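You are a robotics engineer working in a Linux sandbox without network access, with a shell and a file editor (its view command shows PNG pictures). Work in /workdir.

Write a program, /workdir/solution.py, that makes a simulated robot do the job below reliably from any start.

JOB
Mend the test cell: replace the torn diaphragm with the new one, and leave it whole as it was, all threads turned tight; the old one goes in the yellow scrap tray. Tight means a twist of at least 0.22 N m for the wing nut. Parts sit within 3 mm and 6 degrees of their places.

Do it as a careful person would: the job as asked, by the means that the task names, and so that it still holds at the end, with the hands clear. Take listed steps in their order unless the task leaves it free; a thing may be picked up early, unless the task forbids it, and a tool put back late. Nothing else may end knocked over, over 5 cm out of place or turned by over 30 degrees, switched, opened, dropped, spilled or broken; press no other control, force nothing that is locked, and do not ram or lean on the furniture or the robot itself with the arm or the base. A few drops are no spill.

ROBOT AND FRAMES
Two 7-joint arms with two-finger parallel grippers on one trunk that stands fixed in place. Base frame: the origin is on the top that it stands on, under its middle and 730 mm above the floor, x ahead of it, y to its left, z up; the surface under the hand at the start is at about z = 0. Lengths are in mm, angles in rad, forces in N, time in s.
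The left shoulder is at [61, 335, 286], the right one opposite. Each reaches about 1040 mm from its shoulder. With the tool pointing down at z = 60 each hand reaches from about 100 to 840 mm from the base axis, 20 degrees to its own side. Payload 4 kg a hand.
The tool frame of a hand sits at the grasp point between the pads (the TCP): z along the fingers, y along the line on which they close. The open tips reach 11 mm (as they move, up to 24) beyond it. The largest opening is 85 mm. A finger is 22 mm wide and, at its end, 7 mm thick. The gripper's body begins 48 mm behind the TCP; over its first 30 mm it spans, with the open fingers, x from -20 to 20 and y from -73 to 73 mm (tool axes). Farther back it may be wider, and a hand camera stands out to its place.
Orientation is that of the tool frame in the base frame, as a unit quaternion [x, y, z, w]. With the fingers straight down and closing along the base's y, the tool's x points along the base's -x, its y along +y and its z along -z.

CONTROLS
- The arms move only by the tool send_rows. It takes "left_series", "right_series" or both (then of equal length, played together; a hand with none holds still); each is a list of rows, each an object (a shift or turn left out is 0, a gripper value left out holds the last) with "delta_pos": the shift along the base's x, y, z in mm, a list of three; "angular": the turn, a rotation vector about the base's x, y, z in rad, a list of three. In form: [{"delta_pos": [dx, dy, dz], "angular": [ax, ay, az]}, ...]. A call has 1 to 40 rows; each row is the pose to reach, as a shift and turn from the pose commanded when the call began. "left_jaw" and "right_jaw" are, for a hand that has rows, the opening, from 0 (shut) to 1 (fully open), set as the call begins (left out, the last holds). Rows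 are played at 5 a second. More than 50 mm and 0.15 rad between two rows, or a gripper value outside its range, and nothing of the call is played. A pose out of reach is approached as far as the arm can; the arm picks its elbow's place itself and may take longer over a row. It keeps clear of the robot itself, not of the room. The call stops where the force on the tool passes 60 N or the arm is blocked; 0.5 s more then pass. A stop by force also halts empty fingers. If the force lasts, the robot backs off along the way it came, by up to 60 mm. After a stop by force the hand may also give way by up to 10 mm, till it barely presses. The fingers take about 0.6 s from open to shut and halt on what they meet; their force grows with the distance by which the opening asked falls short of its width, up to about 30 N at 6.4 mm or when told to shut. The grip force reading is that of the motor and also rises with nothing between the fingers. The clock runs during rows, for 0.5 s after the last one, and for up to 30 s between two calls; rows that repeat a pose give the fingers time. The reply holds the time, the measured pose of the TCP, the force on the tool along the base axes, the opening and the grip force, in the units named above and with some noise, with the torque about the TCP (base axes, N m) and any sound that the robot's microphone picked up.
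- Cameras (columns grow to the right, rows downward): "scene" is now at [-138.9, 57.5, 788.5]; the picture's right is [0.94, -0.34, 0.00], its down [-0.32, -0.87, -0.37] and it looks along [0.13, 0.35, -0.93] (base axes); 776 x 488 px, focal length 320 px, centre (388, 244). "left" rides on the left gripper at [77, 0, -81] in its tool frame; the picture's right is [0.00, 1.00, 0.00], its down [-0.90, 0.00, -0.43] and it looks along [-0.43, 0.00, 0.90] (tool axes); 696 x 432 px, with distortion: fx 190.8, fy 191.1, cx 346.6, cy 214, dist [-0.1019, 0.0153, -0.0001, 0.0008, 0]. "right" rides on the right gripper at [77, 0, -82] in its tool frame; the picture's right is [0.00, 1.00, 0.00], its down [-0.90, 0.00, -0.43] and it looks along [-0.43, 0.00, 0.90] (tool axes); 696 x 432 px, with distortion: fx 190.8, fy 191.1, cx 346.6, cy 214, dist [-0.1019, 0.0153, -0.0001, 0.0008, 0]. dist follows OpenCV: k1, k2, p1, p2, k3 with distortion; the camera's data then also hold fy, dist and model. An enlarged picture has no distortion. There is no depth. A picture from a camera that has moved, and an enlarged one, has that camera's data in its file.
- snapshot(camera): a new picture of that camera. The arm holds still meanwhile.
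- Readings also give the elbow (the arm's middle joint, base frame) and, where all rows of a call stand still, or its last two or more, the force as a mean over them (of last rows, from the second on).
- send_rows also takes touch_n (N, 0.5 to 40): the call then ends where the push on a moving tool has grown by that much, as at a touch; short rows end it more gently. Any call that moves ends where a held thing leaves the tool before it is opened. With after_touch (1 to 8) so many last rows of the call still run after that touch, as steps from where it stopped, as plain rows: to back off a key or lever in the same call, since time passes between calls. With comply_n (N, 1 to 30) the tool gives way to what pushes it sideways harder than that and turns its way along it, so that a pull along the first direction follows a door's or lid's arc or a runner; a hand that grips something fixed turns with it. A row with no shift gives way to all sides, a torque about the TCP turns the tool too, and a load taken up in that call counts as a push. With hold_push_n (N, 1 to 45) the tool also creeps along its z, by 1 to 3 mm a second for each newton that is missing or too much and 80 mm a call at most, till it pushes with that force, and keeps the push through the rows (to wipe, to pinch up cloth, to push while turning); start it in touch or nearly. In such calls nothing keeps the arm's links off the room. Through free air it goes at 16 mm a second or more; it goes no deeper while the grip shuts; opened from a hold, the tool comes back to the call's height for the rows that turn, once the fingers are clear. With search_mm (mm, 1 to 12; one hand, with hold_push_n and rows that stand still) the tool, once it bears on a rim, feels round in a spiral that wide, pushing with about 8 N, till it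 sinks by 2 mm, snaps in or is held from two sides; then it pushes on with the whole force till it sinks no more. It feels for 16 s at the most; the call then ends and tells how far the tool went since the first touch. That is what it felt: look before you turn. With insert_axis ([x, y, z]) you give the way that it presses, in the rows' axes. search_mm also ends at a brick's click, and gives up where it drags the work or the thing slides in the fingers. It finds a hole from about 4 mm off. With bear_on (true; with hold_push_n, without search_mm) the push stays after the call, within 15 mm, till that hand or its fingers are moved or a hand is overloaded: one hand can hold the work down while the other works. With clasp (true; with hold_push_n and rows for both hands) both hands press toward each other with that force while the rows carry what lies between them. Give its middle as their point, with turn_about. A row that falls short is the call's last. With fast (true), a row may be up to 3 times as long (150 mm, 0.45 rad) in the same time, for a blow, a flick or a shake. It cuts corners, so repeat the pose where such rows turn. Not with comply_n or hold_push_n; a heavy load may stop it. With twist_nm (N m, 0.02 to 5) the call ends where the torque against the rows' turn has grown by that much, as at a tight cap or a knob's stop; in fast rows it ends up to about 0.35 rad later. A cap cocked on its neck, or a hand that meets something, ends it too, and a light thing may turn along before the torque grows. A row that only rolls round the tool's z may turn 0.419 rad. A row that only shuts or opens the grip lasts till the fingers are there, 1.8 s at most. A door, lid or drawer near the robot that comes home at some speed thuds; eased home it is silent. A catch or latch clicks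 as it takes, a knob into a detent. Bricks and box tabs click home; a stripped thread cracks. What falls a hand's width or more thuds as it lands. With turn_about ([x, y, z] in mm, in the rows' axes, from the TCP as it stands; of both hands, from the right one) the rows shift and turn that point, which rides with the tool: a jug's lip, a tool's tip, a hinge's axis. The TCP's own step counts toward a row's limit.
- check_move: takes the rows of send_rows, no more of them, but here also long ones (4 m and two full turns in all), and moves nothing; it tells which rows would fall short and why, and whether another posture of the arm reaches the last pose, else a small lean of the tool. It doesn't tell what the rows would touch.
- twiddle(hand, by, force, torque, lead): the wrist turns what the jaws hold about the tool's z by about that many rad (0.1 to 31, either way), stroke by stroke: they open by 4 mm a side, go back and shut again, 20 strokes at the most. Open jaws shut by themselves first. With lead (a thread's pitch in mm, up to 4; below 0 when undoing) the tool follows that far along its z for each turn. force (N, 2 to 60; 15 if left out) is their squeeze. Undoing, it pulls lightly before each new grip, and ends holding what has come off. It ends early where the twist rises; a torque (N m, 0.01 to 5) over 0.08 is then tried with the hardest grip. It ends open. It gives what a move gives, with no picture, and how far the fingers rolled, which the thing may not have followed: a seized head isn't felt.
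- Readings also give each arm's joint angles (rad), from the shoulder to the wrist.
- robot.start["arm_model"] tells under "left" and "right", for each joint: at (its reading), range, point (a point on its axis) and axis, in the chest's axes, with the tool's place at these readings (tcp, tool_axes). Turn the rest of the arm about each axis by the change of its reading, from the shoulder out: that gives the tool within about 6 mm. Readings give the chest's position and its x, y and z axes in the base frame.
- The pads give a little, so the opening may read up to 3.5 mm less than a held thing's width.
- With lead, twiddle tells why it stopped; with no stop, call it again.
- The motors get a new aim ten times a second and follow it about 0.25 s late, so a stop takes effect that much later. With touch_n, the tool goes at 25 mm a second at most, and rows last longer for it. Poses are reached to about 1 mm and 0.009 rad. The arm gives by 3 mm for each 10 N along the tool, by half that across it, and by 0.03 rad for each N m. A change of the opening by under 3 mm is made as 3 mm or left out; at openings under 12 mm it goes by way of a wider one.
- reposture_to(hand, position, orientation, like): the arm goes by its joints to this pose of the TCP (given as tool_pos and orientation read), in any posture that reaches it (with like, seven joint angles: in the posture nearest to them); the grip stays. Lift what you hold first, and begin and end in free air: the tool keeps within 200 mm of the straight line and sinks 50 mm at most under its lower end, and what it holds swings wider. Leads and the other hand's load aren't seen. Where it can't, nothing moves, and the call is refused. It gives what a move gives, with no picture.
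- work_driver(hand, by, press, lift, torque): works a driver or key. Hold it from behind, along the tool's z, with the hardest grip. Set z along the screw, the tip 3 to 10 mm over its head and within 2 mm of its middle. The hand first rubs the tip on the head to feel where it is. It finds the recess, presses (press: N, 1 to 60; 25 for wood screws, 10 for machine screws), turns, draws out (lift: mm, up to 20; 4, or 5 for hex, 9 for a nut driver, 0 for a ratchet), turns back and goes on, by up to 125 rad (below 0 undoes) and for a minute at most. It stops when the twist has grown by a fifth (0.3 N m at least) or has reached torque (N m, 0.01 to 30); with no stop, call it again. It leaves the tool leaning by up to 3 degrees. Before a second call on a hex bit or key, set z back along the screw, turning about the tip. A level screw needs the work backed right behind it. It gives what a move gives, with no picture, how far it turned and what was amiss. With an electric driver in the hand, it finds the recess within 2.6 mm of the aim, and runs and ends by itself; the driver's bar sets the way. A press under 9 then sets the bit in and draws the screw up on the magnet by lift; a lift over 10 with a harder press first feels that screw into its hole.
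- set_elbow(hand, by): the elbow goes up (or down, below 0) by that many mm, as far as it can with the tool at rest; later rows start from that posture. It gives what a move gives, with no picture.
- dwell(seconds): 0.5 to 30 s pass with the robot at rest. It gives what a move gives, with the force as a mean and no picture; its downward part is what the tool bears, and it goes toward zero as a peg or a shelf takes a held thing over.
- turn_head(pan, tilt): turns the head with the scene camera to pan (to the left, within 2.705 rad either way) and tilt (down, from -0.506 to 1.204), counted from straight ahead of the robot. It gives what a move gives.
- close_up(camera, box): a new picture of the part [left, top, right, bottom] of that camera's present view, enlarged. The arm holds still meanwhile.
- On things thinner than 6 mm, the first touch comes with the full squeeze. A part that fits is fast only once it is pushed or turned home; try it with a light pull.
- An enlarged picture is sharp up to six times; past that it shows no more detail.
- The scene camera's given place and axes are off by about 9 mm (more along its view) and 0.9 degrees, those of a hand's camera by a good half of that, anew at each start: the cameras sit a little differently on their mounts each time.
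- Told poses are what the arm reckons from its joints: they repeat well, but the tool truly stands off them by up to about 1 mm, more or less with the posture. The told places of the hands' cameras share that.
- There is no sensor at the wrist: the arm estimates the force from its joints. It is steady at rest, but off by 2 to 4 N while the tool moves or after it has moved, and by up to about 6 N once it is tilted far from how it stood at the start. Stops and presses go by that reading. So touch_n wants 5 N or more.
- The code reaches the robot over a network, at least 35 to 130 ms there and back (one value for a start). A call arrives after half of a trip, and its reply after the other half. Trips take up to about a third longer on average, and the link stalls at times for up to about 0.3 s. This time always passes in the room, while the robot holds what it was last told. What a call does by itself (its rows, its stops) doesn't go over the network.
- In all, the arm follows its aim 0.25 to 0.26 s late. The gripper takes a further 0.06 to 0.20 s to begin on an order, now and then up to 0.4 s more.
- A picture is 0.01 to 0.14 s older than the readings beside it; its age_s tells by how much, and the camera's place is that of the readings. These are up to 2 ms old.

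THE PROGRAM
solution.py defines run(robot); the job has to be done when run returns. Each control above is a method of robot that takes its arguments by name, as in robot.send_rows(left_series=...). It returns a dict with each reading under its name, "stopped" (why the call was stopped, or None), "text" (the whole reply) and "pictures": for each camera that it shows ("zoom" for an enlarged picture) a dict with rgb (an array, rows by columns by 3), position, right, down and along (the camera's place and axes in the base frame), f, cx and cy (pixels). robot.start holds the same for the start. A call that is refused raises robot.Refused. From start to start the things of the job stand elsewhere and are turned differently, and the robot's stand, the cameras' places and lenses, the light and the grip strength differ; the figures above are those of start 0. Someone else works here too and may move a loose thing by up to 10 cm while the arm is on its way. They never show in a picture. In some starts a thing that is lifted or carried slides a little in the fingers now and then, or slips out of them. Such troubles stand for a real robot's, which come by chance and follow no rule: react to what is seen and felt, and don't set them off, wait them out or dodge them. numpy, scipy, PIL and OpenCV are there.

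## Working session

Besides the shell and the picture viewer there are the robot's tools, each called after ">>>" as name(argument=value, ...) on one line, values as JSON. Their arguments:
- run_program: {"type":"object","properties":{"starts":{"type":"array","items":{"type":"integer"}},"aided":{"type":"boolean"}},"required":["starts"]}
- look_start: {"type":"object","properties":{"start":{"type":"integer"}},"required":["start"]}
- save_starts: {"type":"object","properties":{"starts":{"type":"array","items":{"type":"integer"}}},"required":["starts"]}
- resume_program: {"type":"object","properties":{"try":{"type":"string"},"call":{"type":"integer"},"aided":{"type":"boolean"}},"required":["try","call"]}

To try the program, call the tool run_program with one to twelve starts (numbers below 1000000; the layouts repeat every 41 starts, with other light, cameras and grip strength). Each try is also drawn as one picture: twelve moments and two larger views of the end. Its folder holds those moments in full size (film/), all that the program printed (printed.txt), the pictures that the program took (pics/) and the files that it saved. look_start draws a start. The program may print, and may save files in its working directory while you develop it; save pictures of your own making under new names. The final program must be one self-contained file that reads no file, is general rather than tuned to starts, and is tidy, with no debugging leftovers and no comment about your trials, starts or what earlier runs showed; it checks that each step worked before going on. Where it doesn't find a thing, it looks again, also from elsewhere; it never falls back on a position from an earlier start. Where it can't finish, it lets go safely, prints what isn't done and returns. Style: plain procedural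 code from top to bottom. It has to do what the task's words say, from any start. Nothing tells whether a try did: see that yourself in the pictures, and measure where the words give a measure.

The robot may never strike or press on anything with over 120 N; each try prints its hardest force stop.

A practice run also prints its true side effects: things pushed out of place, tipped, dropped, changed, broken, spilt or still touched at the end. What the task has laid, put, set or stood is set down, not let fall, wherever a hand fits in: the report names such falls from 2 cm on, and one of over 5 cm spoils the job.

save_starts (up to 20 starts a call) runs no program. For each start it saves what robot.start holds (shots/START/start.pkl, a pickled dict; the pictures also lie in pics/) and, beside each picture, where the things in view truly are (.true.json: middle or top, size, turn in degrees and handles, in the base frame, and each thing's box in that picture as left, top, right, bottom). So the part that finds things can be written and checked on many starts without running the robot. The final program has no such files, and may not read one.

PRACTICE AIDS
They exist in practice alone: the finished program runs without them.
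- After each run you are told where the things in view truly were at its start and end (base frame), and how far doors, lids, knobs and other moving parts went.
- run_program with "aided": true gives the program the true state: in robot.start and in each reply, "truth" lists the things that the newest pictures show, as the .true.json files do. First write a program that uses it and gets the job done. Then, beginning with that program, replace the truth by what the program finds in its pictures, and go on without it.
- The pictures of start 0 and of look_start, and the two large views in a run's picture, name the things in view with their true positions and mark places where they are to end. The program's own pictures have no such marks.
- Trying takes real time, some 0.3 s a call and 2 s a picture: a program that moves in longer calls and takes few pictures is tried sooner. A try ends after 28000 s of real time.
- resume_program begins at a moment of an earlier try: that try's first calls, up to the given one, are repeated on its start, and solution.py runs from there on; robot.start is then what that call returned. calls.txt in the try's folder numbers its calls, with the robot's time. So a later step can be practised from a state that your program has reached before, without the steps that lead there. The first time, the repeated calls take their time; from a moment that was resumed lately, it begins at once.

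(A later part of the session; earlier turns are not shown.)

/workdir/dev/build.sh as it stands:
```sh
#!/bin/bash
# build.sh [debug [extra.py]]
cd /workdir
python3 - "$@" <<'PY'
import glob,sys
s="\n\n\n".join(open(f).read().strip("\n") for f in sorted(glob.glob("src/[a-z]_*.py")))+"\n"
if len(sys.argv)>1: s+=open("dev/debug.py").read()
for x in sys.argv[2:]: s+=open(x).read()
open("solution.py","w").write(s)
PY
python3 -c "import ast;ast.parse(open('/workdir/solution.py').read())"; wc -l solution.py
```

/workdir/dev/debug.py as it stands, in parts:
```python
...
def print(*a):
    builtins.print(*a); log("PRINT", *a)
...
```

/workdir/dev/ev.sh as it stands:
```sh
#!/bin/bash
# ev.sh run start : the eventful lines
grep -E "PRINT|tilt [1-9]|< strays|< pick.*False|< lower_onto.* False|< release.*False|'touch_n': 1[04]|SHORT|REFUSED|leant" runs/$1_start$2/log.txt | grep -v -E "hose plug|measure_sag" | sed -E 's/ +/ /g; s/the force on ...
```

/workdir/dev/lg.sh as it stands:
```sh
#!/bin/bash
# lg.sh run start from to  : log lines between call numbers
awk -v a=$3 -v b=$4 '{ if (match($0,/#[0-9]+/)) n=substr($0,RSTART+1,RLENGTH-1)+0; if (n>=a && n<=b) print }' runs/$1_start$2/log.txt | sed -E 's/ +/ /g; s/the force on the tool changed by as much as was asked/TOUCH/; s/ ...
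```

```bash
cd /workdir; sed -n 262,295p runs/033_start103/calls.txt | tr '\n' ';'; echo; tail -4 runs/033_start103/calls.txt; python3 - <<'PY'
import glob,re,json,numpy as np
for s,lo,hi in ((103,230,400),):
    for p in sorted(glob.glob('/workdir/runs/033_start%d/pics/*.json'%s),key=lambda p:int(re.findall(r'/(\d+)_',p)[-1])):
        n=int(re.findall(r'/(\d+)_',p)[-1])
        if lo<=n<=hi:
            j=json.load(open(p)); print(n,j['position'],'az %.0f'%(np.degrees(np.arctan2(j['right'][1],j['right'][0]))+90))
PY
dev/build.sh debug
```

```text
262 497.7 s send_rows;263 499.2 s send_rows;264 500.4 s send_rows;265 500.5 s close_up;266 500.8 s check_move;267 500.9 s check_move;268 501.0 s check_move;269 501.2 s check_move;270 501.3 s check_move;271 503.5 s send_rows;272 503.6 s close_up;273 506.3 s send_rows;274 507.5 s send_rows;275 508.9 s send_rows;276 510.4 s send_rows;277 510.5 s close_up;278 511.4 s send_rows;279 511.6 s check_move;280 511.6 s check_move;281 511.7 s check_move;282 514.1 s send_rows;283 514.2 s close_up;284 515.2 s send_rows;285 516.2 s send_rows;286 517.2 s send_rows;287 519.4 s send_rows;288 521.0 s send_rows;289 525.4 s send_rows;290 525.5 s close_up;291 527.7 s check_move;292 527.8 s check_move;293 527.9 s check_move;294 527.9 s check_move;295 528.0 s check_move;
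1912 672.8 s check_move
1913 672.9 s check_move
1914 674.7 s send_rows
1915 675.5 s send_rows
240 [217.3, 325.9, 193.3] az 137
247 [163.2, 192.1, 224.6] az 45
254 [163.3, 191.5, 224.1] az 45
264 [280.7, 278.6, 219.1] az 45
269 [279.8, 280.0, 173.8] az 45
273 [258.7, 386.4, 220.8] az 45
281 [258.8, 386.0, 220.5] az 45
285 [280.3, 278.5, 216.8] az 45
290 [280.5, 278.7, 182.3] az 45
295 [73.9, 227.5, 199.2] az 30
302 [74.2, 228.7, 200.1] az 30
310 [280.3, 279.9, 199.1] az 45
315 [278.3, 278.7, 163.4] az 45
321 [181.4, 218.5, 200.3] az -0
328 [181.2, 218.7, 200.9] az -0
1859 solution.py
```

>>> run_program(starts=[103,106,95,105,107,109,110,111,112,113,114,115], aided=true)

```text
start 103: the program ran to its end; ended at 1210 s after 683 calls; force stops 0; side effects: none; picture: runs/034_start103/film.png
truly, at the start (base frame, mm): new diaphragm middle [133.0, 71.0, 10.0], turned -174.0 degrees; clamp ring middle [226.0, 226.0, 46.0], turned -135.0 degrees; cell cover middle [226.0, 226.0, 72.0], turned -135.0 degrees; wing nut middle [274.0, 274.0, 75.0], turned -135.0 degrees; wing nut middle [178.0, 178.0, 75.0], turned -135.0 degrees; yellow scrap tray top [392.0, 350.0, 4.0], turned -135.0 degrees; leaflet middle [493.0, 99.0, 133.0], turned -150.0 degrees; scrap tray middle [392.0, 350.0, 14.0], turned -135.0 degrees; air hose middle [459.0, 657.0, 3.0]; air hose middle [530.0, 587.0, 3.0]
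truly, at the end (base frame, mm): new diaphragm middle [226.0, 226.0, 45.0], turned -174.0 degrees; cell cover middle [226.0, 226.0, 72.0], turned -135.0 degrees; wing nut middle [274.0, 274.0, 75.0], turned -24.0 degrees; wing nut middle [178.0, 178.0, 75.0], turned 32.0 degrees; torn diaphragm middle [384.0, 341.0, 14.0], turned -134.0 degrees; yellow scrap tray top [393.0, 351.0, 4.0], turned -135.0 degrees; leaflet middle [493.0, 99.0, 133.0], turned -150.0 degrees; scrap tray middle [393.0, 351.0, 14.0], turned -135.0 degrees; stud cap middle [-102.0, -42.0, 12.0], turned -133.0 degrees; blanking plug middle [-55.0, -89.0, 12.0], turned -146.0 degrees; stud cap middle [-148.0, 4.0, 12.0], turned -125.0 degrees; cable grommet middle [-194.0, 51.0, 15.0], turned -127.0 degrees
The test cell is mended and the torn diaphragm lies in the tray.

start 106: the program ran to its end; ended at 1194 s after 687 calls; force stops 0; side effects: none; picture: runs/034_start106/film.png
truly, at the start (base frame, mm): new diaphragm middle [98.0, 94.0, 10.0], turned -70.0 degrees; clamp ring middle [226.0, 226.0, 46.0], turned -135.0 degrees; cell cover middle [226.0, 226.0, 72.0], turned -135.0 degrees; wing nut middle [274.0, 274.0, 75.0], turned -135.0 degrees; wing nut middle [178.0, 178.0, 75.0], turned -135.0 degrees; yellow scrap tray top [392.0, 350.0, 4.0], turned -135.0 degrees; leaflet middle [423.0, 70.0, 133.0], turned -136.0 degrees; scrap tray middle [392.0, 350.0, 14.0], turned -135.0 degrees; air hose middle [530.0, 587.0, 3.0]; air hose middle [459.0, 657.0, 3.0]; hose plug middle [581.0, 669.0, 8.0], turned 103.0 degrees; hose plug middle [542.0, 708.0, 8.0], turned -19.0 degrees; hose plug middle [612.0, 638.0, 8.0], turned -32.0 degrees
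truly, at the end (base frame, mm): new diaphragm middle [225.0, 227.0, 45.0], turned -71.0 degrees; cell cover middle [226.0, 226.0, 72.0], turned -135.0 degrees; wing nut middle [274.0, 274.0, 75.0], turned -105.0 degrees; wing nut middle [178.0, 178.0, 75.0], turned 79.0 degrees; torn diaphragm middle [391.0, 336.0, 14.0], turned -119.0 degrees; yellow scrap tray top [393.0, 350.0, 4.0], turned -135.0 degrees; leaflet middle [423.0, 70.0, 133.0], turned -136.0 degrees; scrap tray middle [393.0, 350.0, 14.0], turned -135.0 degrees; stud cap middle [-102.0, -42.0, 12.0], turned -133.0 degrees; blanking plug middle [-55.0, -89.0, 12.0], turned -146.0 degrees; stud cap middle [-148.0, 4.0, 12.0], turned -125.0 degrees; cable grommet middle [-194.0, 51.0, 15.0], turned -127.0 degrees
The test cell is mended and the torn diaphragm lies in the tray.

start 95: the program ran to its end; ended at 1127 s after 670 calls; force stops 0; side effects: none; picture: runs/034_start95/film.png
truly, at the start (base frame, mm): new diaphragm middle [36.0, 136.0, 10.0], turned -79.0 degrees; clamp ring middle [226.0, 226.0, 46.0], turned -135.0 degrees; cell cover middle [226.0, 226.0, 72.0], turned -135.0 degrees; wing nut middle [274.0, 274.0, 75.0], turned -135.0 degrees; wing nut middle [178.0, 178.0, 75.0], turned -135.0 degrees; yellow scrap tray top [392.0, 350.0, 4.0], turned -135.0 degrees; leaflet middle [396.0, 19.0, 133.0], turned -128.0 degrees; air hose middle [459.0, 657.0, 3.0]; air hose middle [530.0, 587.0, 3.0]; hose plug middle [511.0, 740.0, 8.0], turned 122.0 degrees; hose plug middle [542.0, 708.0, 8.0], turned -19.0 degrees; hose plug middle [581.0, 669.0, 8.0], turned 103.0 degrees; scrap tray middle [392.0, 350.0, 14.0], turned -135.0 degrees; hose plug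 middle [612.0, 638.0, 8.0], turned -32.0 degrees
truly, at the end (base frame, mm): new diaphragm middle [227.0, 227.0, 45.0], turned -95.0 degrees; clamp ring middle [226.0, 227.0, 46.0], turned -136.0 degrees; cell cover middle [226.0, 227.0, 72.0], turned -135.0 degrees; wing nut middle [274.0, 274.0, 75.0], turned -106.0 degrees; wing nut middle [178.0, 178.0, 75.0], turned -77.0 degrees; torn diaphragm middle [390.0, 336.0, 14.0], turned -120.0 degrees; yellow scrap tray top [392.0, 350.0, 4.0], turned -135.0 degrees; leaflet middle [396.0, 19.0, 133.0], turned -128.0 degrees; scrap tray middle [392.0, 350.0, 14.0], turned -135.0 degrees; stud cap middle [-102.0, -42.0, 12.0], turned -133.0 degrees; blanking plug middle [-55.0, -89.0, 12.0], turned -146.0 degrees; stud cap middle [-148.0, 4.0, 12.0], turned -125.0 degrees; cable grommet middle [-194.0, 51.0, 15.0], turned -127.0 degrees
The test cell is mended and the torn diaphragm lies in the tray.

start 105: the program ran to its end; ended at 1111 s after 650 calls; force stops 0; side effects: none; picture: runs/034_start105/film.png
truly, at the start (base frame, mm): new diaphragm middle [89.0, 58.0, 10.0], turned 39.0 degrees; clamp ring middle [156.0, 226.0, 46.0], turned -135.0 degrees; cell cover middle [156.0, 226.0, 72.0], turned -135.0 degrees; wing nut middle [204.0, 274.0, 75.0], turned -135.0 degrees; wing nut middle [107.0, 178.0, 75.0], turned -135.0 degrees; yellow scrap tray top [322.0, 350.0, 4.0], turned -135.0 degrees; leaflet middle [392.0, 83.0, 133.0], turned -122.0 degrees; air hose middle [459.0, 587.0, 3.0]; scrap tray middle [322.0, 350.0, 14.0], turned -135.0 degrees; air hose middle [388.0, 657.0, 3.0]; hose plug middle [542.0, 638.0, 8.0], turned -32.0 degrees; hose plug middle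 [511.0, 669.0, 8.0], turned 103.0 degrees; hose plug middle [471.0, 708.0, 8.0], turned -19.0 degrees; hose plug middle [440.0, 740.0, 8.0], turned 122.0 degrees
truly, at the end (base frame, mm): new diaphragm middle [156.0, 227.0, 45.0], turned 39.0 degrees; cell cover middle [156.0, 226.0, 72.0], turned -135.0 degrees; wing nut middle [204.0, 274.0, 75.0], turned -7.0 degrees; wing nut middle [107.0, 178.0, 75.0], turned 45.0 degrees; torn diaphragm middle [316.0, 321.0, 14.0], turned 180.0 degrees; yellow scrap tray top [322.0, 350.0, 4.0], turned -135.0 degrees; leaflet middle [392.0, 83.0, 133.0], turned -122.0 degrees; scrap tray middle [322.0, 350.0, 14.0], turned -135.0 degrees; stud cap middle [-172.0, -42.0, 12.0], turned -133.0 degrees; blanking plug middle [-126.0, -89.0, 12.0], turned -146.0 degrees; cable grommet middle [-265.0, 51.0, 15.0], turned -127.0 degrees
The test cell is mended and the torn diaphragm lies in the tray.

start 107: the program ran to its end; ended at 1110 s after 654 calls; force stops 0; side effects: none; picture: runs/034_start107/film.png
truly, at the start (base frame, mm): new diaphragm middle [88.0, 118.0, 10.0], turned 134.0 degrees; cell cover middle [226.0, 226.0, 72.0], turned -135.0 degrees; wing nut middle [274.0, 274.0, 75.0], turned -135.0 degrees; wing nut middle [178.0, 178.0, 75.0], turned -135.0 degrees; yellow scrap tray top [392.0, 350.0, 4.0], turned -135.0 degrees; leaflet middle [485.0, 126.0, 133.0], turned -131.0 degrees; air hose middle [530.0, 587.0, 3.0]; air hose middle [459.0, 657.0, 3.0]; scrap tray middle [392.0, 350.0, 14.0], turned -135.0 degrees; hose plug middle [612.0, 638.0, 8.0], turned -32.0 degrees; hose plug middle [581.0, 669.0, 8.0], turned 103.0 degrees; hose plug middle [542.0, 708.0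, 8.0], turned -19.0 degrees; hose plug middle [511.0, 740.0, 8.0], turned 122.0 degrees
truly, at the end (base frame, mm): cell cover middle [227.0, 227.0, 72.0], turned -135.0 degrees; wing nut middle [274.0, 274.0, 75.0], turned -19.0 degrees; wing nut middle [178.0, 178.0, 75.0], turned 27.0 degrees; torn diaphragm middle [390.0, 336.0, 14.0], turned -120.0 degrees; yellow scrap tray top [393.0, 350.0, 4.0], turned -135.0 degrees; leaflet middle [485.0, 126.0, 133.0], turned -131.0 degrees; scrap tray middle [393.0, 350.0, 14.0], turned -135.0 degrees; stud cap middle [-102.0, -42.0, 12.0], turned -133.0 degrees; blanking plug middle [-55.0, -89.0, 12.0], turned -146.0 degrees; stud cap middle [-148.0, 4.0, 12.0], turned -125.0 degrees; cable grommet middle [-194.0, 51.0, 15.0], turned -127.0 degrees
The test cell is mended and the torn diaphragm lies in the tray.

start 109: the simulator could not run this start; take another

start 110: the program ran to its end; ended at 1091 s after 665 calls; force stops 0; side effects: none; picture: runs/034_start110/film.png
truly, at the start (base frame, mm): new diaphragm middle [65.0, 145.0, 10.0], turned -120.0 degrees; clamp ring middle [226.0, 226.0, 46.0], turned -135.0 degrees; cell cover middle [226.0, 226.0, 72.0], turned -135.0 degrees; wing nut middle [274.0, 274.0, 75.0], turned -135.0 degrees; wing nut middle [178.0, 178.0, 75.0], turned -135.0 degrees; yellow scrap tray top [392.0, 350.0, 4.0], turned -135.0 degrees; leaflet middle [488.0, 94.0, 133.0], turned -140.0 degrees; scrap tray middle [392.0, 350.0, 14.0], turned -135.0 degrees; air hose middle [530.0, 587.0, 3.0]; air hose middle [459.0, 657.0, 3.0]; hose plug middle [612.0, 638.0, 8.0], turned -32.0 degrees; hose plug middle [581.0, 669.0, 8.0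], turned 103.0 degrees; hose plug middle [542.0, 708.0, 8.0], turned -19.0 degrees; hose plug middle [511.0, 740.0, 8.0], turned 122.0 degrees
truly, at the end (base frame, mm): cell cover middle [226.0, 226.0, 72.0], turned -135.0 degrees; wing nut middle [274.0, 274.0, 75.0], turned -24.0 degrees; wing nut middle [178.0, 178.0, 75.0], turned 43.0 degrees; yellow scrap tray top [392.0, 350.0, 4.0], turned -135.0 degrees; leaflet middle [488.0, 94.0, 133.0], turned -140.0 degrees; scrap tray middle [392.0, 350.0, 14.0], turned -135.0 degrees; stud cap middle [-102.0, -42.0, 12.0], turned -133.0 degrees; blanking plug middle [-55.0, -89.0, 12.0], turned -146.0 degrees; stud cap middle [-148.0, 4.0, 12.0], turned -125.0 degrees; cable grommet middle [-194.0, 51.0, 15.0], turned -127.0 degrees
The test cell is mended and the torn diaphragm lies in the tray.

start 111: the program ran to its end; ended at 1083 s after 669 calls; force stops 0; side effects: none; picture: runs/034_start111/film.png
truly, at the start (base frame, mm): new diaphragm middle [31.0, 178.0, 10.0], turned 30.0 degrees; clamp ring middle [156.0, 156.0, 46.0], turned -135.0 degrees; cell cover middle [156.0, 156.0, 72.0], turned -135.0 degrees; wing nut middle [204.0, 204.0, 75.0], turned -135.0 degrees; wing nut middle [107.0, 107.0, 75.0], turned -135.0 degrees; yellow scrap tray top [322.0, 279.0, 4.0], turned -135.0 degrees; leaflet middle [367.0, 38.0, 133.0], turned -128.0 degrees; air hose middle [459.0, 516.0, 3.0]; air hose middle [388.0, 586.0, 3.0]; hose plug middle [542.0, 567.0, 8.0], turned -32.0 degrees; hose plug middle [511.0, 598.0, 8.0], turned 103.0 degrees; hose plug middle [471.0, 638.0, 8.0], turned -19.0 degrees; hose plug middle [440.0, 669.0, 8.0], turned 122.0 degrees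; scrap tray middle [322.0, 279.0, 14.0], turned -135.0 degrees
truly, at the end (base frame, mm): cell cover middle [156.0, 156.0, 72.0], turned -135.0 degrees; wing nut middle [204.0, 204.0, 75.0], turned -164.0 degrees; wing nut middle [42.0, 263.0, 14.0], turned -33.0 degrees; torn diaphragm middle [323.0, 280.0, 14.0], turned -150.0 degrees; yellow scrap tray top [322.0, 279.0, 4.0], turned -135.0 degrees; leaflet middle [367.0, 38.0, 133.0], turned -128.0 degrees; scrap tray middle [322.0, 279.0, 14.0], turned -135.0 degrees; hose plug middle [440.0, 669.0, 8.0], turned 122.0 degrees; air hose middle [388.0, 586.0, 3.0]; hose plug middle [471.0, 638.0, 8.0], turned -19.0 degrees
Stopped: the first wing nut was not found within reach. Not done: tighten the wing nuts.

start 112: the program ran to its end; ended at 1077 s after 650 calls; force stops 0; side effects: none; picture: runs/034_start112/film.png
truly, at the start (base frame, mm): new diaphragm middle [65.0, 213.0, 10.0], turned 64.0 degrees; clamp ring middle [156.0, 156.0, 46.0], turned -135.0 degrees; cell cover middle [156.0, 156.0, 72.0], turned -135.0 degrees; wing nut middle [204.0, 204.0, 75.0], turned -135.0 degrees; wing nut middle [107.0, 107.0, 75.0], turned -135.0 degrees; yellow scrap tray top [322.0, 279.0, 4.0], turned -135.0 degrees; leaflet middle [385.0, -4.0, 133.0], turned -143.0 degrees; scrap tray middle [322.0, 279.0, 14.0], turned -135.0 degrees; air hose middle [388.0, 586.0, 3.0]; air hose middle [459.0, 516.0, 3.0]; hose plug middle [471.0, 638.0, 8.0], turned -19.0 degrees; hose plug middle [511.0, 598.0, 8.0], turned 103.0 degrees; hose plug middle [440.0, 669.0, 8.0], turned 122.0 degrees; hose plug middle [542.0, 567.0, 8.0], turned -32.0 degrees
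truly, at the end (base frame, mm): new diaphragm middle [156.0, 156.0, 45.0], turned 139.0 degrees; cell cover middle [156.0, 155.0, 72.0], turned -135.0 degrees; wing nut middle [204.0, 204.0, 75.0], turned 164.0 degrees; wing nut middle [107.0, 107.0, 75.0], turned 41.0 degrees; torn diaphragm middle [322.0, 280.0, 14.0], turned -155.0 degrees; yellow scrap tray top [322.0, 279.0, 4.0], turned -135.0 degrees; leaflet middle [385.0, -4.0, 133.0], turned -143.0 degrees; scrap tray middle [322.0, 279.0, 14.0], turned -135.0 degrees; blanking plug middle [-126.0, -160.0, 12.0], turned -146.0 degrees; hose plug middle [440.0, 669.0, 8.0], turned 122.0 degrees; stud cap middle [-219.0, -66.0, 12.0], turned -125.0 degrees; hose plug middle [471.0, 638.0, 8.0], turned -19.0 degrees; air hose middle [388.0, 586.0, 3.0]; cable grommet middle [-265.0, -20.0, 15.0], turned -127.0 degrees
The test cell is mended and the torn diaphragm lies in the tray.

start 113: the program ran to its end; ended at 1145 s after 687 calls; force stops 0; side effects: none; picture: runs/034_start113/film.png
truly, at the start (base frame, mm): new diaphragm middle [50.0, 101.0, 10.0], turned -8.0 degrees; clamp ring middle [226.0, 226.0, 46.0], turned -135.0 degrees; cell cover middle [226.0, 226.0, 72.0], turned -135.0 degrees; wing nut middle [274.0, 274.0, 75.0], turned -135.0 degrees; wing nut middle [178.0, 178.0, 75.0], turned -135.0 degrees; yellow scrap tray top [392.0, 350.0, 4.0], turned -135.0 degrees; leaflet middle [448.0, 49.0, 133.0], turned -133.0 degrees; air hose middle [459.0, 657.0, 3.0]; air hose middle [530.0, 587.0, 3.0]; hose plug middle [542.0, 708.0, 8.0], turned -19.0 degrees; hose plug middle [581.0, 669.0, 8.0], turned 103.0 degrees; hose plug middle [511.0, 740.0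, 8.0], turned 122.0 degrees; hose plug middle [612.0, 638.0, 8.0], turned -32.0 degrees; scrap tray middle [392.0, 350.0, 14.0], turned -135.0 degrees
truly, at the end (base frame, mm): clamp ring middle [226.0, 226.0, 46.0], turned -134.0 degrees; cell cover middle [226.0, 226.0, 72.0], turned -135.0 degrees; wing nut middle [274.0, 274.0, 75.0], turned -27.0 degrees; wing nut middle [178.0, 178.0, 75.0], turned 45.0 degrees; torn diaphragm middle [389.0, 336.0, 14.0], turned -120.0 degrees; yellow scrap tray top [392.0, 350.0, 4.0], turned -135.0 degrees; leaflet middle [448.0, 49.0, 133.0], turned -133.0 degrees; scrap tray middle [392.0, 350.0, 14.0], turned -135.0 degrees; stud cap middle [-102.0, -42.0, 12.0], turned -133.0 degrees; blanking plug middle [-55.0, -89.0, 12.0], turned -146.0 degrees; stud cap middle [-148.0, 4.0, 12.0], turned -125.0 degrees; cable grommet middle [-194.0, 51.0, 15.0], turned -127.0 degrees
The clamp ring has slipped out of the fingers.
The test cell is mended and the torn diaphragm lies in the tray.

start 114: the program ran to its end; ended at 1151 s after 662 calls; force stops 0; side effects: none; picture: runs/034_start114/film.png
truly, at the start (base frame, mm): new diaphragm middle [77.0, 87.0, 10.0], turned -133.0 degrees; clamp ring middle [226.0, 226.0, 46.0], turned -135.0 degrees; cell cover middle [226.0, 226.0, 72.0], turned -135.0 degrees; wing nut middle [274.0, 274.0, 75.0], turned -135.0 degrees; wing nut middle [178.0, 178.0, 75.0], turned -135.0 degrees; yellow scrap tray top [392.0, 350.0, 4.0], turned -135.0 degrees; leaflet middle [474.0, 74.0, 133.0], turned -134.0 degrees; air hose middle [459.0, 657.0, 3.0]; air hose middle [530.0, 587.0, 3.0]; scrap tray middle [392.0, 350.0, 14.0], turned -135.0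 degrees; hose plug middle [542.0, 708.0, 8.0], turned -19.0 degrees; hose plug middle [581.0, 669.0, 8.0], turned 103.0 degrees; hose plug middle [511.0, 740.0, 8.0], turned 122.0 degrees; hose plug middle [612.0, 638.0, 8.0], turned -32.0 degrees
truly, at the end (base frame, mm): clamp ring middle [227.0, 227.0, 46.0], turned -134.0 degrees; cell cover middle [226.0, 226.0, 72.0], turned -135.0 degrees; wing nut middle [274.0, 274.0, 75.0], turned -28.0 degrees; wing nut middle [178.0, 178.0, 75.0], turned 49.0 degrees; torn diaphragm middle [390.0, 336.0, 14.0], turned -121.0 degrees; yellow scrap tray top [393.0, 350.0, 4.0], turned -135.0 degrees; leaflet middle [474.0, 74.0, 133.0], turned -134.0 degrees; scrap tray middle [393.0, 350.0, 14.0], turned -135.0 degrees; stud cap middle [-102.0, -42.0, 12.0], turned -133.0 degrees; blanking plug middle [-55.0, -89.0, 12.0], turned -146.0 degrees; stud cap middle [-148.0, 4.0, 12.0], turned -125.0 degrees
The test cell is mended and the torn diaphragm lies in the tray.

start 115: the program ran to its end; ended at 1105 s after 664 calls; force stops 0; side effects: none; picture: runs/034_start115/film.png
truly, at the start (base frame, mm): new diaphragm middle [129.0, 70.0, 10.0], turned 105.0 degrees; clamp ring middle [226.0, 226.0, 46.0], turned -135.0 degrees; cell cover middle [226.0, 226.0, 72.0], turned -135.0 degrees; wing nut middle [274.0, 274.0, 75.0], turned -135.0 degrees; wing nut middle [178.0, 178.0, 75.0], turned -135.0 degrees; yellow scrap tray top [392.0, 350.0, 4.0], turned -135.0 degrees; leaflet middle [498.0, 79.0, 133.0], turned -133.0 degrees; air hose middle [459.0, 657.0, 3.0]; air hose middle [530.0, 587.0, 3.0]; hose plug middle [542.0, 708.0, 8.0], turned -19.0 degrees; hose plug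 middle [511.0, 740.0, 8.0], turned 122.0 degrees; hose plug middle [581.0, 669.0, 8.0], turned 103.0 degrees; hose plug middle [612.0, 638.0, 8.0], turned -32.0 degrees; scrap tray middle [392.0, 350.0, 14.0], turned -135.0 degrees
truly, at the end (base frame, mm): clamp ring middle [226.0, 227.0, 46.0], turned -135.0 degrees; cell cover middle [226.0, 226.0, 72.0], turned -135.0 degrees; wing nut middle [274.0, 274.0, 75.0], turned -28.0 degrees; wing nut middle [178.0, 178.0, 75.0], turned 47.0 degrees; torn diaphragm middle [384.0, 341.0, 14.0], turned -120.0 degrees; yellow scrap tray top [392.0, 350.0, 4.0], turned -135.0 degrees; scrap tray middle [392.0, 350.0, 14.0], turned -135.0 degrees; leaflet middle [498.0, 79.0, 133.0], turned -133.0 degrees; stud cap middle [-102.0, -42.0, 12.0], turned -133.0 degrees; blanking plug middle [-55.0, -89.0, 12.0], turned -146.0 degrees; stud cap middle [-148.0, 4.0, 12.0], turned -125.0 degrees; cable grommet middle [-194.0, 51.0, 15.0], turned -127.0 degrees
The test cell is mended and the torn diaphragm lies in the tray.
```

```bash
cd /workdir; for s in 103 106 95 105 107 110 111 112 113 114 115; do echo "== $s"; dev/ev.sh 034 $s | cut -c1-200 | head -14; done; grep -n "allot_parking" runs/034_start111/log.txt runs/034_start103/log.txt | cut -c1-500
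```

```text
== 103
 < pick ['spring', 'seat'] #428 False checks 2 cpu 1.4
 < strays ['spring'] #432 True [([ 54., 239.]), ([-46., 132.])] cpu 0.2
 PRINT The test cell is mended and the torn diaphragm lies in the tray.
== 106
 #470 send18 t740 [226.3 226.8 91.3] az46.1 F [0.3, 0.5, -0.6] Tz 0.0 o 44.0 e547 j3 -0.51 j7 -0.78 {'touch_n': 10} stopped in row 18 (right hand): TOUCH
 < pick ['first wing nut', 'on_stud'] #558 False checks 3 cpu 1.1
 < strays ['first wing nut'] #562 True [([156., 59.]), ([150., 135.])] cpu 0.2
 PRINT The test cell is mended and the torn diaphragm lies in the tray.
== 95
 #214 send8 t429 [211.3 113.7 43.3] az-30.1 F [0.2, -0.2, 2.9] Tz -0.05 o 7.9 e589 j3 0.50 j7 -1.32 {'touch_n': 10} stopped in row 5 (right hand): TOUCH
 PRINT The test cell is mended and the torn diaphragm lies in the tray.
== 105
 PRINT The test cell is mended and the torn diaphragm lies in the tray.
== 107
 PRINT The test cell is mended and the torn diaphragm lies in the tray.
== 110
 #220 send6 t430 [230.8 130.5 39.3] az-29.9 F [1.4, 0.4, 1.3] Tz 0.12 o 8.0 e576 j3 0.50 j7 -1.31 {'touch_n': 10} stopped in row 5 (right hand): TOUCH
 PRINT The test cell is mended and the torn diaphragm lies in the tray.
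== 111
 < pick ['first wing nut', 'on_stud'] #546 False checks 3 cpu 1.0
 < strays ['first wing nut'] #550 True [([ 37., 255.]), ([70., 78.])] cpu 0.2
 < strays ['first wing nut'] #607 True [([ 43., 252.]), ([-134., -22.])] cpu 0.2
 < strays ['first wing nut'] #618 True [([ 51., 248.]), ([264., 215.])] cpu 0.2
 < strays ['first wing nut'] #638 True [([256., 317.]), ([ 53., 254.]), ([272., 214.])] cpu 0.2
 < strays ['first wing nut'] #651 True [([ 44., 256.]), ([282., 205.])] cpu 0.2
 PRINT Stopped: the first wing nut was not found within reach. Not done: tighten the wing nuts.
== 112
 PRINT The test cell is mended and the torn diaphragm lies in the tray.
== 113
 PRINT The clamp ring has slipped out of the fingers.
 < pick ['clamp ring', 'seat'] #385 False checks 2 cpu 1.0
 < strays ['clamp ring'] #389 True [([340., 172.])] cpu 0.2
 PRINT The test cell is mended and the torn diaphragm lies in the tray.
== 114
 PRINT The test cell is mended and the torn diaphragm lies in the tray.
== 115
 PRINT The test cell is mended and the torn diaphragm lies in the tray.
runs/034_start111/log.txt:26: > allot_parking [] #39
runs/034_start111/log.txt:35: < allot_parking [] #54 False {'cover': (array([-65., 162.]), 0), 'clamp ring': (array([207., 314.]), 0), 'second wing nut': (array([243., 138.]), 0), 'first wing nut': (array([ 98., 190.]), 0), 'piston': (array([282., 177.]), 0), 'spring': (array([155.,  56.]), 0), 'spring cap': (array([260., 332.]), 0)} MISSING [] checks 15 cpu 4.0
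runs/034_start103/log.txt:25: > allot_parking [] #39
runs/034_start103/log.txt:33: < allot_parking [] #53 False {'cover': (array([219., 345.]), 0), 'clamp ring': (array([343., 207.]), 0), 'second wing nut': (array([ 88., 186.]), 0), 'first wing nut': (array([406., 242.]), 0), 'piston': (array([ 91., 133.]), 0), 'spring': (array([ 31., 179.]), 0), 'spring cap': (array([155., 253.]), 0)} MISSING [] checks 14 cpu 3.6
```

```bash
cd /workdir; dev/lg.sh 034 103 215 312 190 | grep -v -E "measure_sag|note_grip|> (release|bring|lower|pick)"
```

```text
 #215 send3 t443 [ 87.3 186.6 142.7] az44.9 F [0.7, 0.1, 0.5] Tz 0.04 o 36.0 e619 j3 0.25 j7 -0.58 
 #216 TRUTH wing nut [87.0, 188.0, 14.0] yaw -135.0 tilt 0
 < locate ['second wing nut'] #216 0.53 q [0.53, 0.51, 0.39] at [ 87.44 186.76 0. ] err [ 0.44 -1.24 0. ] yaw 43.9 true -135.0 tilt 0/0.0 cpu 0.8
 < release ['second wing nut'] #216 True cpu 0.8
 < carry ['second wing nut', 'parking'] #216 False checks 1 cpu 1.4
 > carry ['cover', 'parking'] #216
 > over_cell ['cover'] #216
 #218 send5 t446 [226.7 225.6 141.5] az45.0 F [0.0, 0.0, 1.0] Tz -0.03 o 36.0 e582 j3 0.26 j7 -0.36 
 #219 send1 t447 [225.5 224.6 143.4] az38.2 F [-0.5, 0.9, 2.1] Tz -0.09 o 36.0 e583 j3 0.28 j7 -0.46 
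 #220 send3 t449 [225.2 224.9 239. ] az38.3 F [0.0, 0.7, 1.9] Tz 0.04 o 36.0 e606 j3 0.28 j7 -0.49 
 #221 repo0 t452 [225.3 225. 238.8] az38.2 F [-0.6, 0.7, 0.7] Tz -0.28 o 36.0 e585 j3 -0.68 j7 -0.90 
 < over_cell ['cover'] #221 False checks 1 cpu 0.0
 < plan_taking ['cover'] #223 (([225.98, 225.06, 92. , 0.78, 0. ]), ([-85.26, 154.85, 39. , 1.05, 0. ])) checks 2 cpu 0.1
 #224 send3 t454 [225.8 225.5 137.7] az44.8 F [-0.4, -0.4, 1.4] Tz -0.07 o 64.8 e554 j3 -0.68 j7 -0.86 
 < locate ['cover'] #225 0.44 q [0.44, 0.44, 0.23, 0.46] at [226.03 225.31 53. ] err [ 0.03 -0.69 0. ] yaw 45.0 true -135.0 tilt 0/0.0 cpu 1.7
 #226 send1 t458 [225.9 224.7 123.4] az45.2 F [0.8, 0.6, 1.5] Tz -0.05 o 64.8 e550 j3 -0.67 j7 -0.86 
 #227 send3 t459 [225.8 225.5 111.7] az44.8 F [0.5, -0.5, 2.8] Tz 0.03 o 64.8 e545 j3 -0.66 j7 -0.87 {'touch_n': 12} 
 #228 send4 t460 [226.3 225.5 91.9] az45.2 F [-0.1, -0.6, 1.7] Tz -0.15 o 64.8 e538 j3 -0.65 j7 -0.87 {'touch_n': 12} 
 #229 send3 t462 [226.3 225.3 91.6] az45.2 F [-0.2, -0.6, 1.8] Tz -0.15 o 43.9 e538 j3 -0.65 j7 -0.87 
 #231 send2 t463 [225.8 225. 138.3] az45.2 F [-1.0, 1.2, -1.4] Tz -0.14 o 43.9 e557 j3 -0.66 j7 -0.85 
 < pick ['cover', 'parking'] #231 True checks 3 cpu 3.1
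 #233 send11 t467 [-84.2 155.3 138.1] az59.7 F [0.5, 0.5, -0.8] Tz 0.0 o 43.9 e596 j3 -0.73 j7 -1.26 
 #234 TRUTH blanking plug [-196.0, -42.0, 12.0] yaw -138.0 tilt 0
 #234 TRUTH square bung [-150.0, -90.0, 9.0] yaw -125.0 tilt 0
 < measure_twist [] #234 0.0 cpu 0.9
 #235 send2 t469 [-85.4 155.8 58.3] az60.3 F [-0.9, 0.6, -0.5] Tz -0.18 o 43.9 e560 j3 -0.67 j7 -1.33 
 #236 send2 t470 [-85.1 153.9 51.4] az60.3 F [0.3, 0.8, 0.1] Tz 0.12 o 43.9 e556 j3 -0.66 j7 -1.33 {'touch_n': 12} 
 #237 send2 t471 [-85.6 155.2 44.8] az60.3 F [1.1, 0.9, -0.6] Tz 0.07 o 43.9 e554 j3 -0.65 j7 -1.34 {'touch_n': 12} 
 #238 send9 t474 [-85.5 155.5 38.9] az60.3 F [0.5, 0.3, 0.1] Tz 0.03 o 43.9 e551 j3 -0.64 j7 -1.35 {'touch_n': 6} STOP 8 : TOUCH; the commanded pose now lies on the row's line, as far along 
 < lower_onto [] #238 True off goal [-0.39 0.59 0.3 ] cpu 1.0
 < bring ['cover', 'parking'] #238 [-85.26 154.85 0. ] checks 1 cpu 2.1
 #239 send3 t475 [-85.5 155.5 38.9] az60.3 F [0.5, 0.2, 2.2] Tz 0.04 o 65.5 e551 j3 -0.64 j7 -1.35 
 #240 send3 t477 [-85.8 155.5 136.7] az60.3 F [1.5, 1.2, 1.6] Tz 0.0 o 65.5 e596 j3 -0.72 j7 -1.25 
 #241 TRUTH cell cover [-86.0, 157.0, 19.0] yaw -120.0 tilt 0
 < locate ['cover'] #241 0.588 q [0.59, 0.59, 0.31] at [-85.74 155.86 0. ] err [ 0.26 -1.14 0. ] yaw 59.9 true -120.0 tilt 0/0.0 cpu 0.8
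 < release ['cover'] #241 True cpu 0.8
 < carry ['cover', 'parking'] #241 False checks 4 cpu 6.0
 > carry ['spring cap', 'parking'] #241
 < plan_taking ['spring cap'] #243 (([225.98, 225.06, 99.5 , 0.78, 0. ]), ([155.31, 253.46, 29.5 , -0.26, 0. ])) checks 2 cpu 0.1
 #244 send11 t482 [225.6 224.6 138.1] az44.9 F [-0.3, -0.3, 0.7] Tz -0.12 o 50.4 e556 j3 -0.66 j7 -0.84 
 #245 send1 t482 [226.6 225.3 134.2] az44.9 F [0.3, -0.3, 0.7] Tz -0.1 o 50.4 e555 j3 -0.66 j7 -0.84 
 < locate ['spring cap'] #246 0.7 q [0.7, 0.33, 0.25, 0.71] at [225.32 225.14 70. ] err [-0.68 -0.86 0. ] yaw 44.9 true -135.0 tilt 0/0.0 cpu 0.4
 #247 send1 t484 [225.1 225. 129.9] az44.8 F [-0.3, 1.4, 1.6] Tz -0.3 o 50.4 e555 j3 -0.65 j7 -0.85 
 #248 send3 t486 [225.3 225.6 118.9] az44.8 F [0.8, 0.7, 2.9] Tz -0.02 o 50.4 e550 j3 -0.64 j7 -0.86 {'touch_n': 12} 
 #249 send4 t487 [226.1 224.9 99.6] az44.9 F [0.5, 1.3, 2.0] Tz -0.04 o 50.4 e540 j3 -0.65 j7 -0.87 {'touch_n': 12} 
 #250 send3 t489 [226.1 224.9 99.9] az44.9 F [0.7, 1.4, 2.3] Tz -0.04 o 32.0 e540 j3 -0.65 j7 -0.87 
 #252 send1 t490 [225.4 224.9 133.6] az44.8 F [0.4, 0.7, 2.1] Tz 0.18 o 32.0 e553 j3 -0.67 j7 -0.85 
 < pick ['spring cap', 'parking'] #252 True checks 2 cpu 0.9
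 #254 send9 t494 [156.3 253.5 117.6] az-14.8 F [0.7, -1.0, 0.6] Tz -0.05 o 32.0 e558 j3 -0.41 j7 -1.88 
 #256 send2 t495 [154.8 253.5 50. ] az-15.2 F [-0.2, -0.1, 1.7] Tz -0.12 o 32.0 e530 j3 -0.37 j7 -1.91 
 #257 send2 t496 [157. 253. 41.9] az-15.3 F [0.1, 0.0, 2.6] Tz -0.05 o 32.0 e526 j3 -0.38 j7 -1.92 {'touch_n': 12} 
 #258 send2 t497 [154.8 253.3 37. ] az-14.8 F [0.7, -0.5, 2.9] Tz -0.12 o 32.0 e524 j3 -0.37 j7 -1.92 {'touch_n': 12} 
 #259 send9 t500 [154.5 254. 30. ] az-14.8 F [0.1, -0.6, 4.1] Tz -0.08 o 32.0 e520 j3 -0.37 j7 -1.92 {'touch_n': 6} STOP 9 : TOUCH; the commanded pose now lies on the row's line, as far alon
 < lower_onto [] #259 True off goal [-1.04 0.72 0.1 ] cpu 0.1
 < bring ['spring cap', 'parking'] #259 [155.31 253.46 0. ] checks 1 cpu 0.6
 #260 send3 t501 [154.5 254. 30. ] az-14.8 F [0.0, -0.5, 3.8] Tz -0.09 o 50.4 e520 j3 -0.37 j7 -1.92 
 #261 send2 t503 [154.7 253.5 117. ] az-14.8 F [-0.5, -0.1, 2.1] Tz -0.18 o 50.4 e558 j3 -0.39 j7 -1.88 
 #262 TRUTH spring cap [155.0, 255.0, 8.0] yaw 165.0 tilt 0
 < locate ['spring cap'] #262 0.738 q [0.74, 0.22, 0.18] at [154.82 253.79 -0. ] err [-0.18 -1.21 -0. ] yaw -14.8 true 165.0 tilt 0/0.0 cpu 0.2
 < release ['spring cap'] #262 True cpu 0.2
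 < carry ['spring cap', 'parking'] #262 False checks 3 cpu 1.7
 > carry ['spring', 'parking'] #262
 < plan_taking ['spring'] #264 (([225.98, 225.06, 80.5 , 0.78, 0. ]), ([ 31.45, 179.41, 35.5 , 1.05, 0. ])) checks 2 cpu 0.0
 #265 send9 t507 [226.3 224.9 118. ] az44.8 F [-1.0, 0.7, -0.2] Tz 0.01 o 50.4 e550 j3 -0.63 j7 -0.85 
 < locate ['spring'] #266 0.501 q [0.47, 0.46, 0.5, 0.51] at [225.49 224.83 45. ] err [-0.51 -1.17 0. ] yaw -38.2 true -135.0 tilt 0/0.0 cpu 1.6
 #267 send1 t509 [225. 225. 110.9] az44.9 F [-1.1, 0.3, 1.3] Tz -0.14 o 50.4 e548 j3 -0.63 j7 -0.85 
 #268 send3 t510 [225.3 224.3 99.9] az44.9 F [-1.1, 1.0, 2.5] Tz 0.01 o 50.4 e545 j3 -0.62 j7 -0.86 {'touch_n': 12} 
 #269 send4 t512 [225.6 225.5 80. ] az44.8 F [-0.6, -0.8, 2.9] Tz -0.01 o 50.4 e533 j3 -0.63 j7 -0.88 {'touch_n': 12} 
 #270 send3 t513 [225.7 225.4 80.2] az44.8 F [-0.6, -0.8, 3.2] Tz 0.0 o 32.0 e533 j3 -0.63 j7 -0.88 
 #272 send1 t514 [226.1 225.6 117.8] az44.8 F [0.3, 0.2, 0.1] Tz -0.11 o 32.0 e549 j3 -0.65 j7 -0.85 
 < pick ['spring', 'parking'] #272 True checks 2 cpu 1.9
 #274 send7 t516 [ 31. 179.2 117.7] az44.9 F [0.1, -0.8, 2.0] Tz -0.01 o 32.0 e592 j3 -0.64 j7 -1.25 
 #276 send2 t518 [ 32.5 180.5 54.9] az44.9 F [-0.9, -0.7, 1.1] Tz -0.03 o 32.0 e563 j3 -0.60 j7 -1.31 
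 #277 send2 t519 [ 31.5 179.1 47.9] az44.9 F [-1.6, -0.4, 2.0] Tz 0.0 o 32.0 e558 j3 -0.59 j7 -1.31 {'touch_n': 12} 
 #278 send2 t520 [ 31.5 180.1 42. ] az44.9 F [-1.3, 0.2, 1.8] Tz 0.09 o 32.0 e558 j3 -0.58 j7 -1.33 {'touch_n': 12} 
 #279 send9 t522 [ 32.4 180.3 35.6] az44.9 F [0.0, 0.2, 3.1] Tz -0.05 o 32.0 e554 j3 -0.57 j7 -1.33 {'touch_n': 6} STOP 8 : TOUCH; the commanded pose now lies on the row's line, as far along
 < lower_onto [] #279 True off goal [0.78 0.67 0.4 ] cpu 0.1
 < bring ['spring', 'parking'] #279 [ 31.45 179.41 0. ] checks 1 cpu 0.3
 #280 send3 t523 [ 32.4 180.4 35.6] az44.9 F [0.0, 0.4, 2.8] Tz -0.05 o 49.7 e554 j3 -0.57 j7 -1.33 
 #281 send2 t525 [ 32.4 180.6 117.1] az44.9 F [-0.3, 1.8, 1.5] Tz -0.05 o 49.7 e592 j3 -0.63 j7 -1.25 
 #282 TRUTH spring [32.0, 182.0, 15.0] yaw -135.0 tilt 0
 < locate ['spring'] #282 0.55 q [0.55, 0.5, 0.49] at [ 32.24 180.35 -0. ] err [ 0.24 -1.65 -0. ] yaw 22.2 true -135.0 tilt 0/0.0 cpu 1.4
 < release ['spring'] #282 True cpu 1.4
 < carry ['spring', 'parking'] #282 False checks 3 cpu 3.6
 > carry ['piston', 'parking'] #282
 < plan_taking ['piston'] #284 (([225.98, 225.06, 78.5 , 0.78, 0. ]), ([ 91.49, 133.35, 39.5 , 0.78, 0. ])) checks 2 cpu 0.1
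 #285 send1 t528 [ 32.7 179.8 121. ] az44.9 F [-0.5, 1.9, 0.7] Tz -0.22 o 50.0 e594 j3 -0.63 j7 -1.25 
 #286 send7 t531 [225.2 225.9 122.9] az45.0 F [-0.8, 0.9, 0.6] Tz -0.04 o 40.0 e553 j3 -0.63 j7 -0.84 
 < locate ['piston'] #287 0.481 q [0.48, 0.31, 0.31, 0.53] at [225.33 224.43 39. ] err [-0.67 -1.57 -0.5 ] yaw 44.9 true -135.0 tilt 0/0.0 cpu 0.6
 #288 send1 t532 [225. 223.9 108. ] az44.9 F [-1.9, 0.6, 1.6] Tz -0.14 o 40.0 e549 j3 -0.62 j7 -0.85 
 #289 send2 t533 [225.2 224.6 98.2] az44.9 F [-1.5, 1.3, 2.3] Tz 0.04 o 39.6 e543 j3 -0.61 j7 -0.85 {'touch_n': 12} 
 #290 send4 t535 [226.4 224.2 79. ] az44.9 F [1.4, 0.8, 1.5] Tz 0.0 o 40.0 e536 j3 -0.62 j7 -0.88 {'touch_n': 12} 
 #291 send3 t537 [226.4 224.2 78.8] az44.9 F [1.2, 0.7, 1.4] Tz -0.06 o 22.0 e535 j3 -0.62 j7 -0.88 
 #293 send1 t539 [226.2 223.8 120.8] az44.9 F [0.3, 0.3, 2.2] Tz -0.04 o 22.0 e554 j3 -0.63 j7 -0.85 
 < pick ['piston', 'parking'] #293 True checks 2 cpu 1.5
 #295 send4 t542 [ 92.3 134.3 122.1] az44.9 F [1.3, 0.0, 0.4] Tz 0.04 o 22.0 e616 j3 -0.66 j7 -1.16 
 #297 send2 t543 [ 91.5 134.4 60.2] az45.0 F [0.1, -0.8, 1.0] Tz -0.05 o 22.0 e590 j3 -0.58 j7 -1.23 
 #298 send2 t544 [ 92.1 132.9 52.5] az44.9 F [-0.2, 0.0, 2.1] Tz 0.07 o 22.0 e586 j3 -0.57 j7 -1.23 {'touch_n': 12} 
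 #299 send2 t545 [ 91.5 134.7 45.5] az44.9 F [0.0, 0.5, 1.9] Tz 0.04 o 22.0 e582 j3 -0.56 j7 -1.24 {'touch_n': 12} 
 #300 send8 t547 [ 92.2 133.8 39.7] az44.9 F [-0.3, 0.0, 2.2] Tz -0.05 o 22.0 e580 j3 -0.55 j7 -1.24 {'touch_n': 6} STOP 8 : TOUCH; the commanded pose now lies on the row's line, as far alon
 < lower_onto [] #300 True off goal [ 0.31 0.01 -0.1 ] cpu 0.1
 < bring ['piston', 'parking'] #300 [ 91.49 133.35 0. ] checks 1 cpu 0.8
 #301 send3 t549 [ 92.2 133.9 39.7] az44.9 F [-0.4, 0.1, 1.6] Tz -0.05 o 39.6 e580 j3 -0.55 j7 -1.24 
 #302 send2 t550 [ 92.1 133.7 122.5] az44.9 F [-0.4, -0.4, 0.9] Tz -0.19 o 39.6 e618 j3 -0.64 j7 -1.14 
 #303 TRUTH piston [92.0, 136.0, 14.0] yaw -132.0 tilt 0
 < locate ['piston'] #303 0.489 q [0.49, 0.25, 0.18] at [ 92.16 134.5 0. ] err [ 0.16 -1.5 -0.5 ] yaw 44.9 true -132.0 tilt 0/0.0 cpu 0.4
 < release ['piston'] #303 True cpu 0.4
 < carry ['piston', 'parking'] #303 False checks 3 cpu 2.7
 > carry ['clamp ring', 'parking'] #303
 < plan_taking ['clamp ring'] #305 (([225.98, 225.06, 65. , 0.78, 0. ]), ([342.63, 207.2 , 26. , 0.52, 0. ])) checks 2 cpu 0.0
 #306 send4 t552 [226.2 225.3 121.5] az44.9 F [-0.8, 0.8, 0.6] Tz -0.04 o 72.0 e552 j3 -0.62 j7 -0.83 
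 #307 send1 t553 [225.2 225.5 108. ] az44.9 F [0.0, 0.1, 1.6] Tz -0.04 o 72.0 e548 j3 -0.61 j7 -0.84 
 < locate ['clamp ring'] #308 0.549 q [0.55, 0.3, 0.21, 0.58] at [226.02 223.96 39. ] err [ 0.02 -1.04 0. ] yaw 44.9 true -134.0 tilt 0/0.0 cpu 0.7
 #309 send1 t555 [226.4 224.3 95.1] az45.0 F [-0.1, 1.6, 1.4] Tz -0.1 o 72.0 e544 j3 -0.60 j7 -0.85 
 #310 send3 t556 [225.9 223.2 85.3] az44.4 F [0.2, 0.5, 1.2] Tz 0.02 o 72.0 e540 j3 -0.59 j7 -0.86 {'touch_n': 12} 
 #311 send5 t558 [226.5 224.3 65.2] az44.9 F [0.1, 1.1, 2.6] Tz -0.05 o 71.6 e530 j3 -0.57 j7 -0.86 {'touch_n': 12} 
 #312 send3 t559 [226.3 224.6 65.3] az44.9 F [-0.1, 0.4, 2.0] Tz -0.03 o 56.2 e530 j3 -0.57 j7 -0.86 
```

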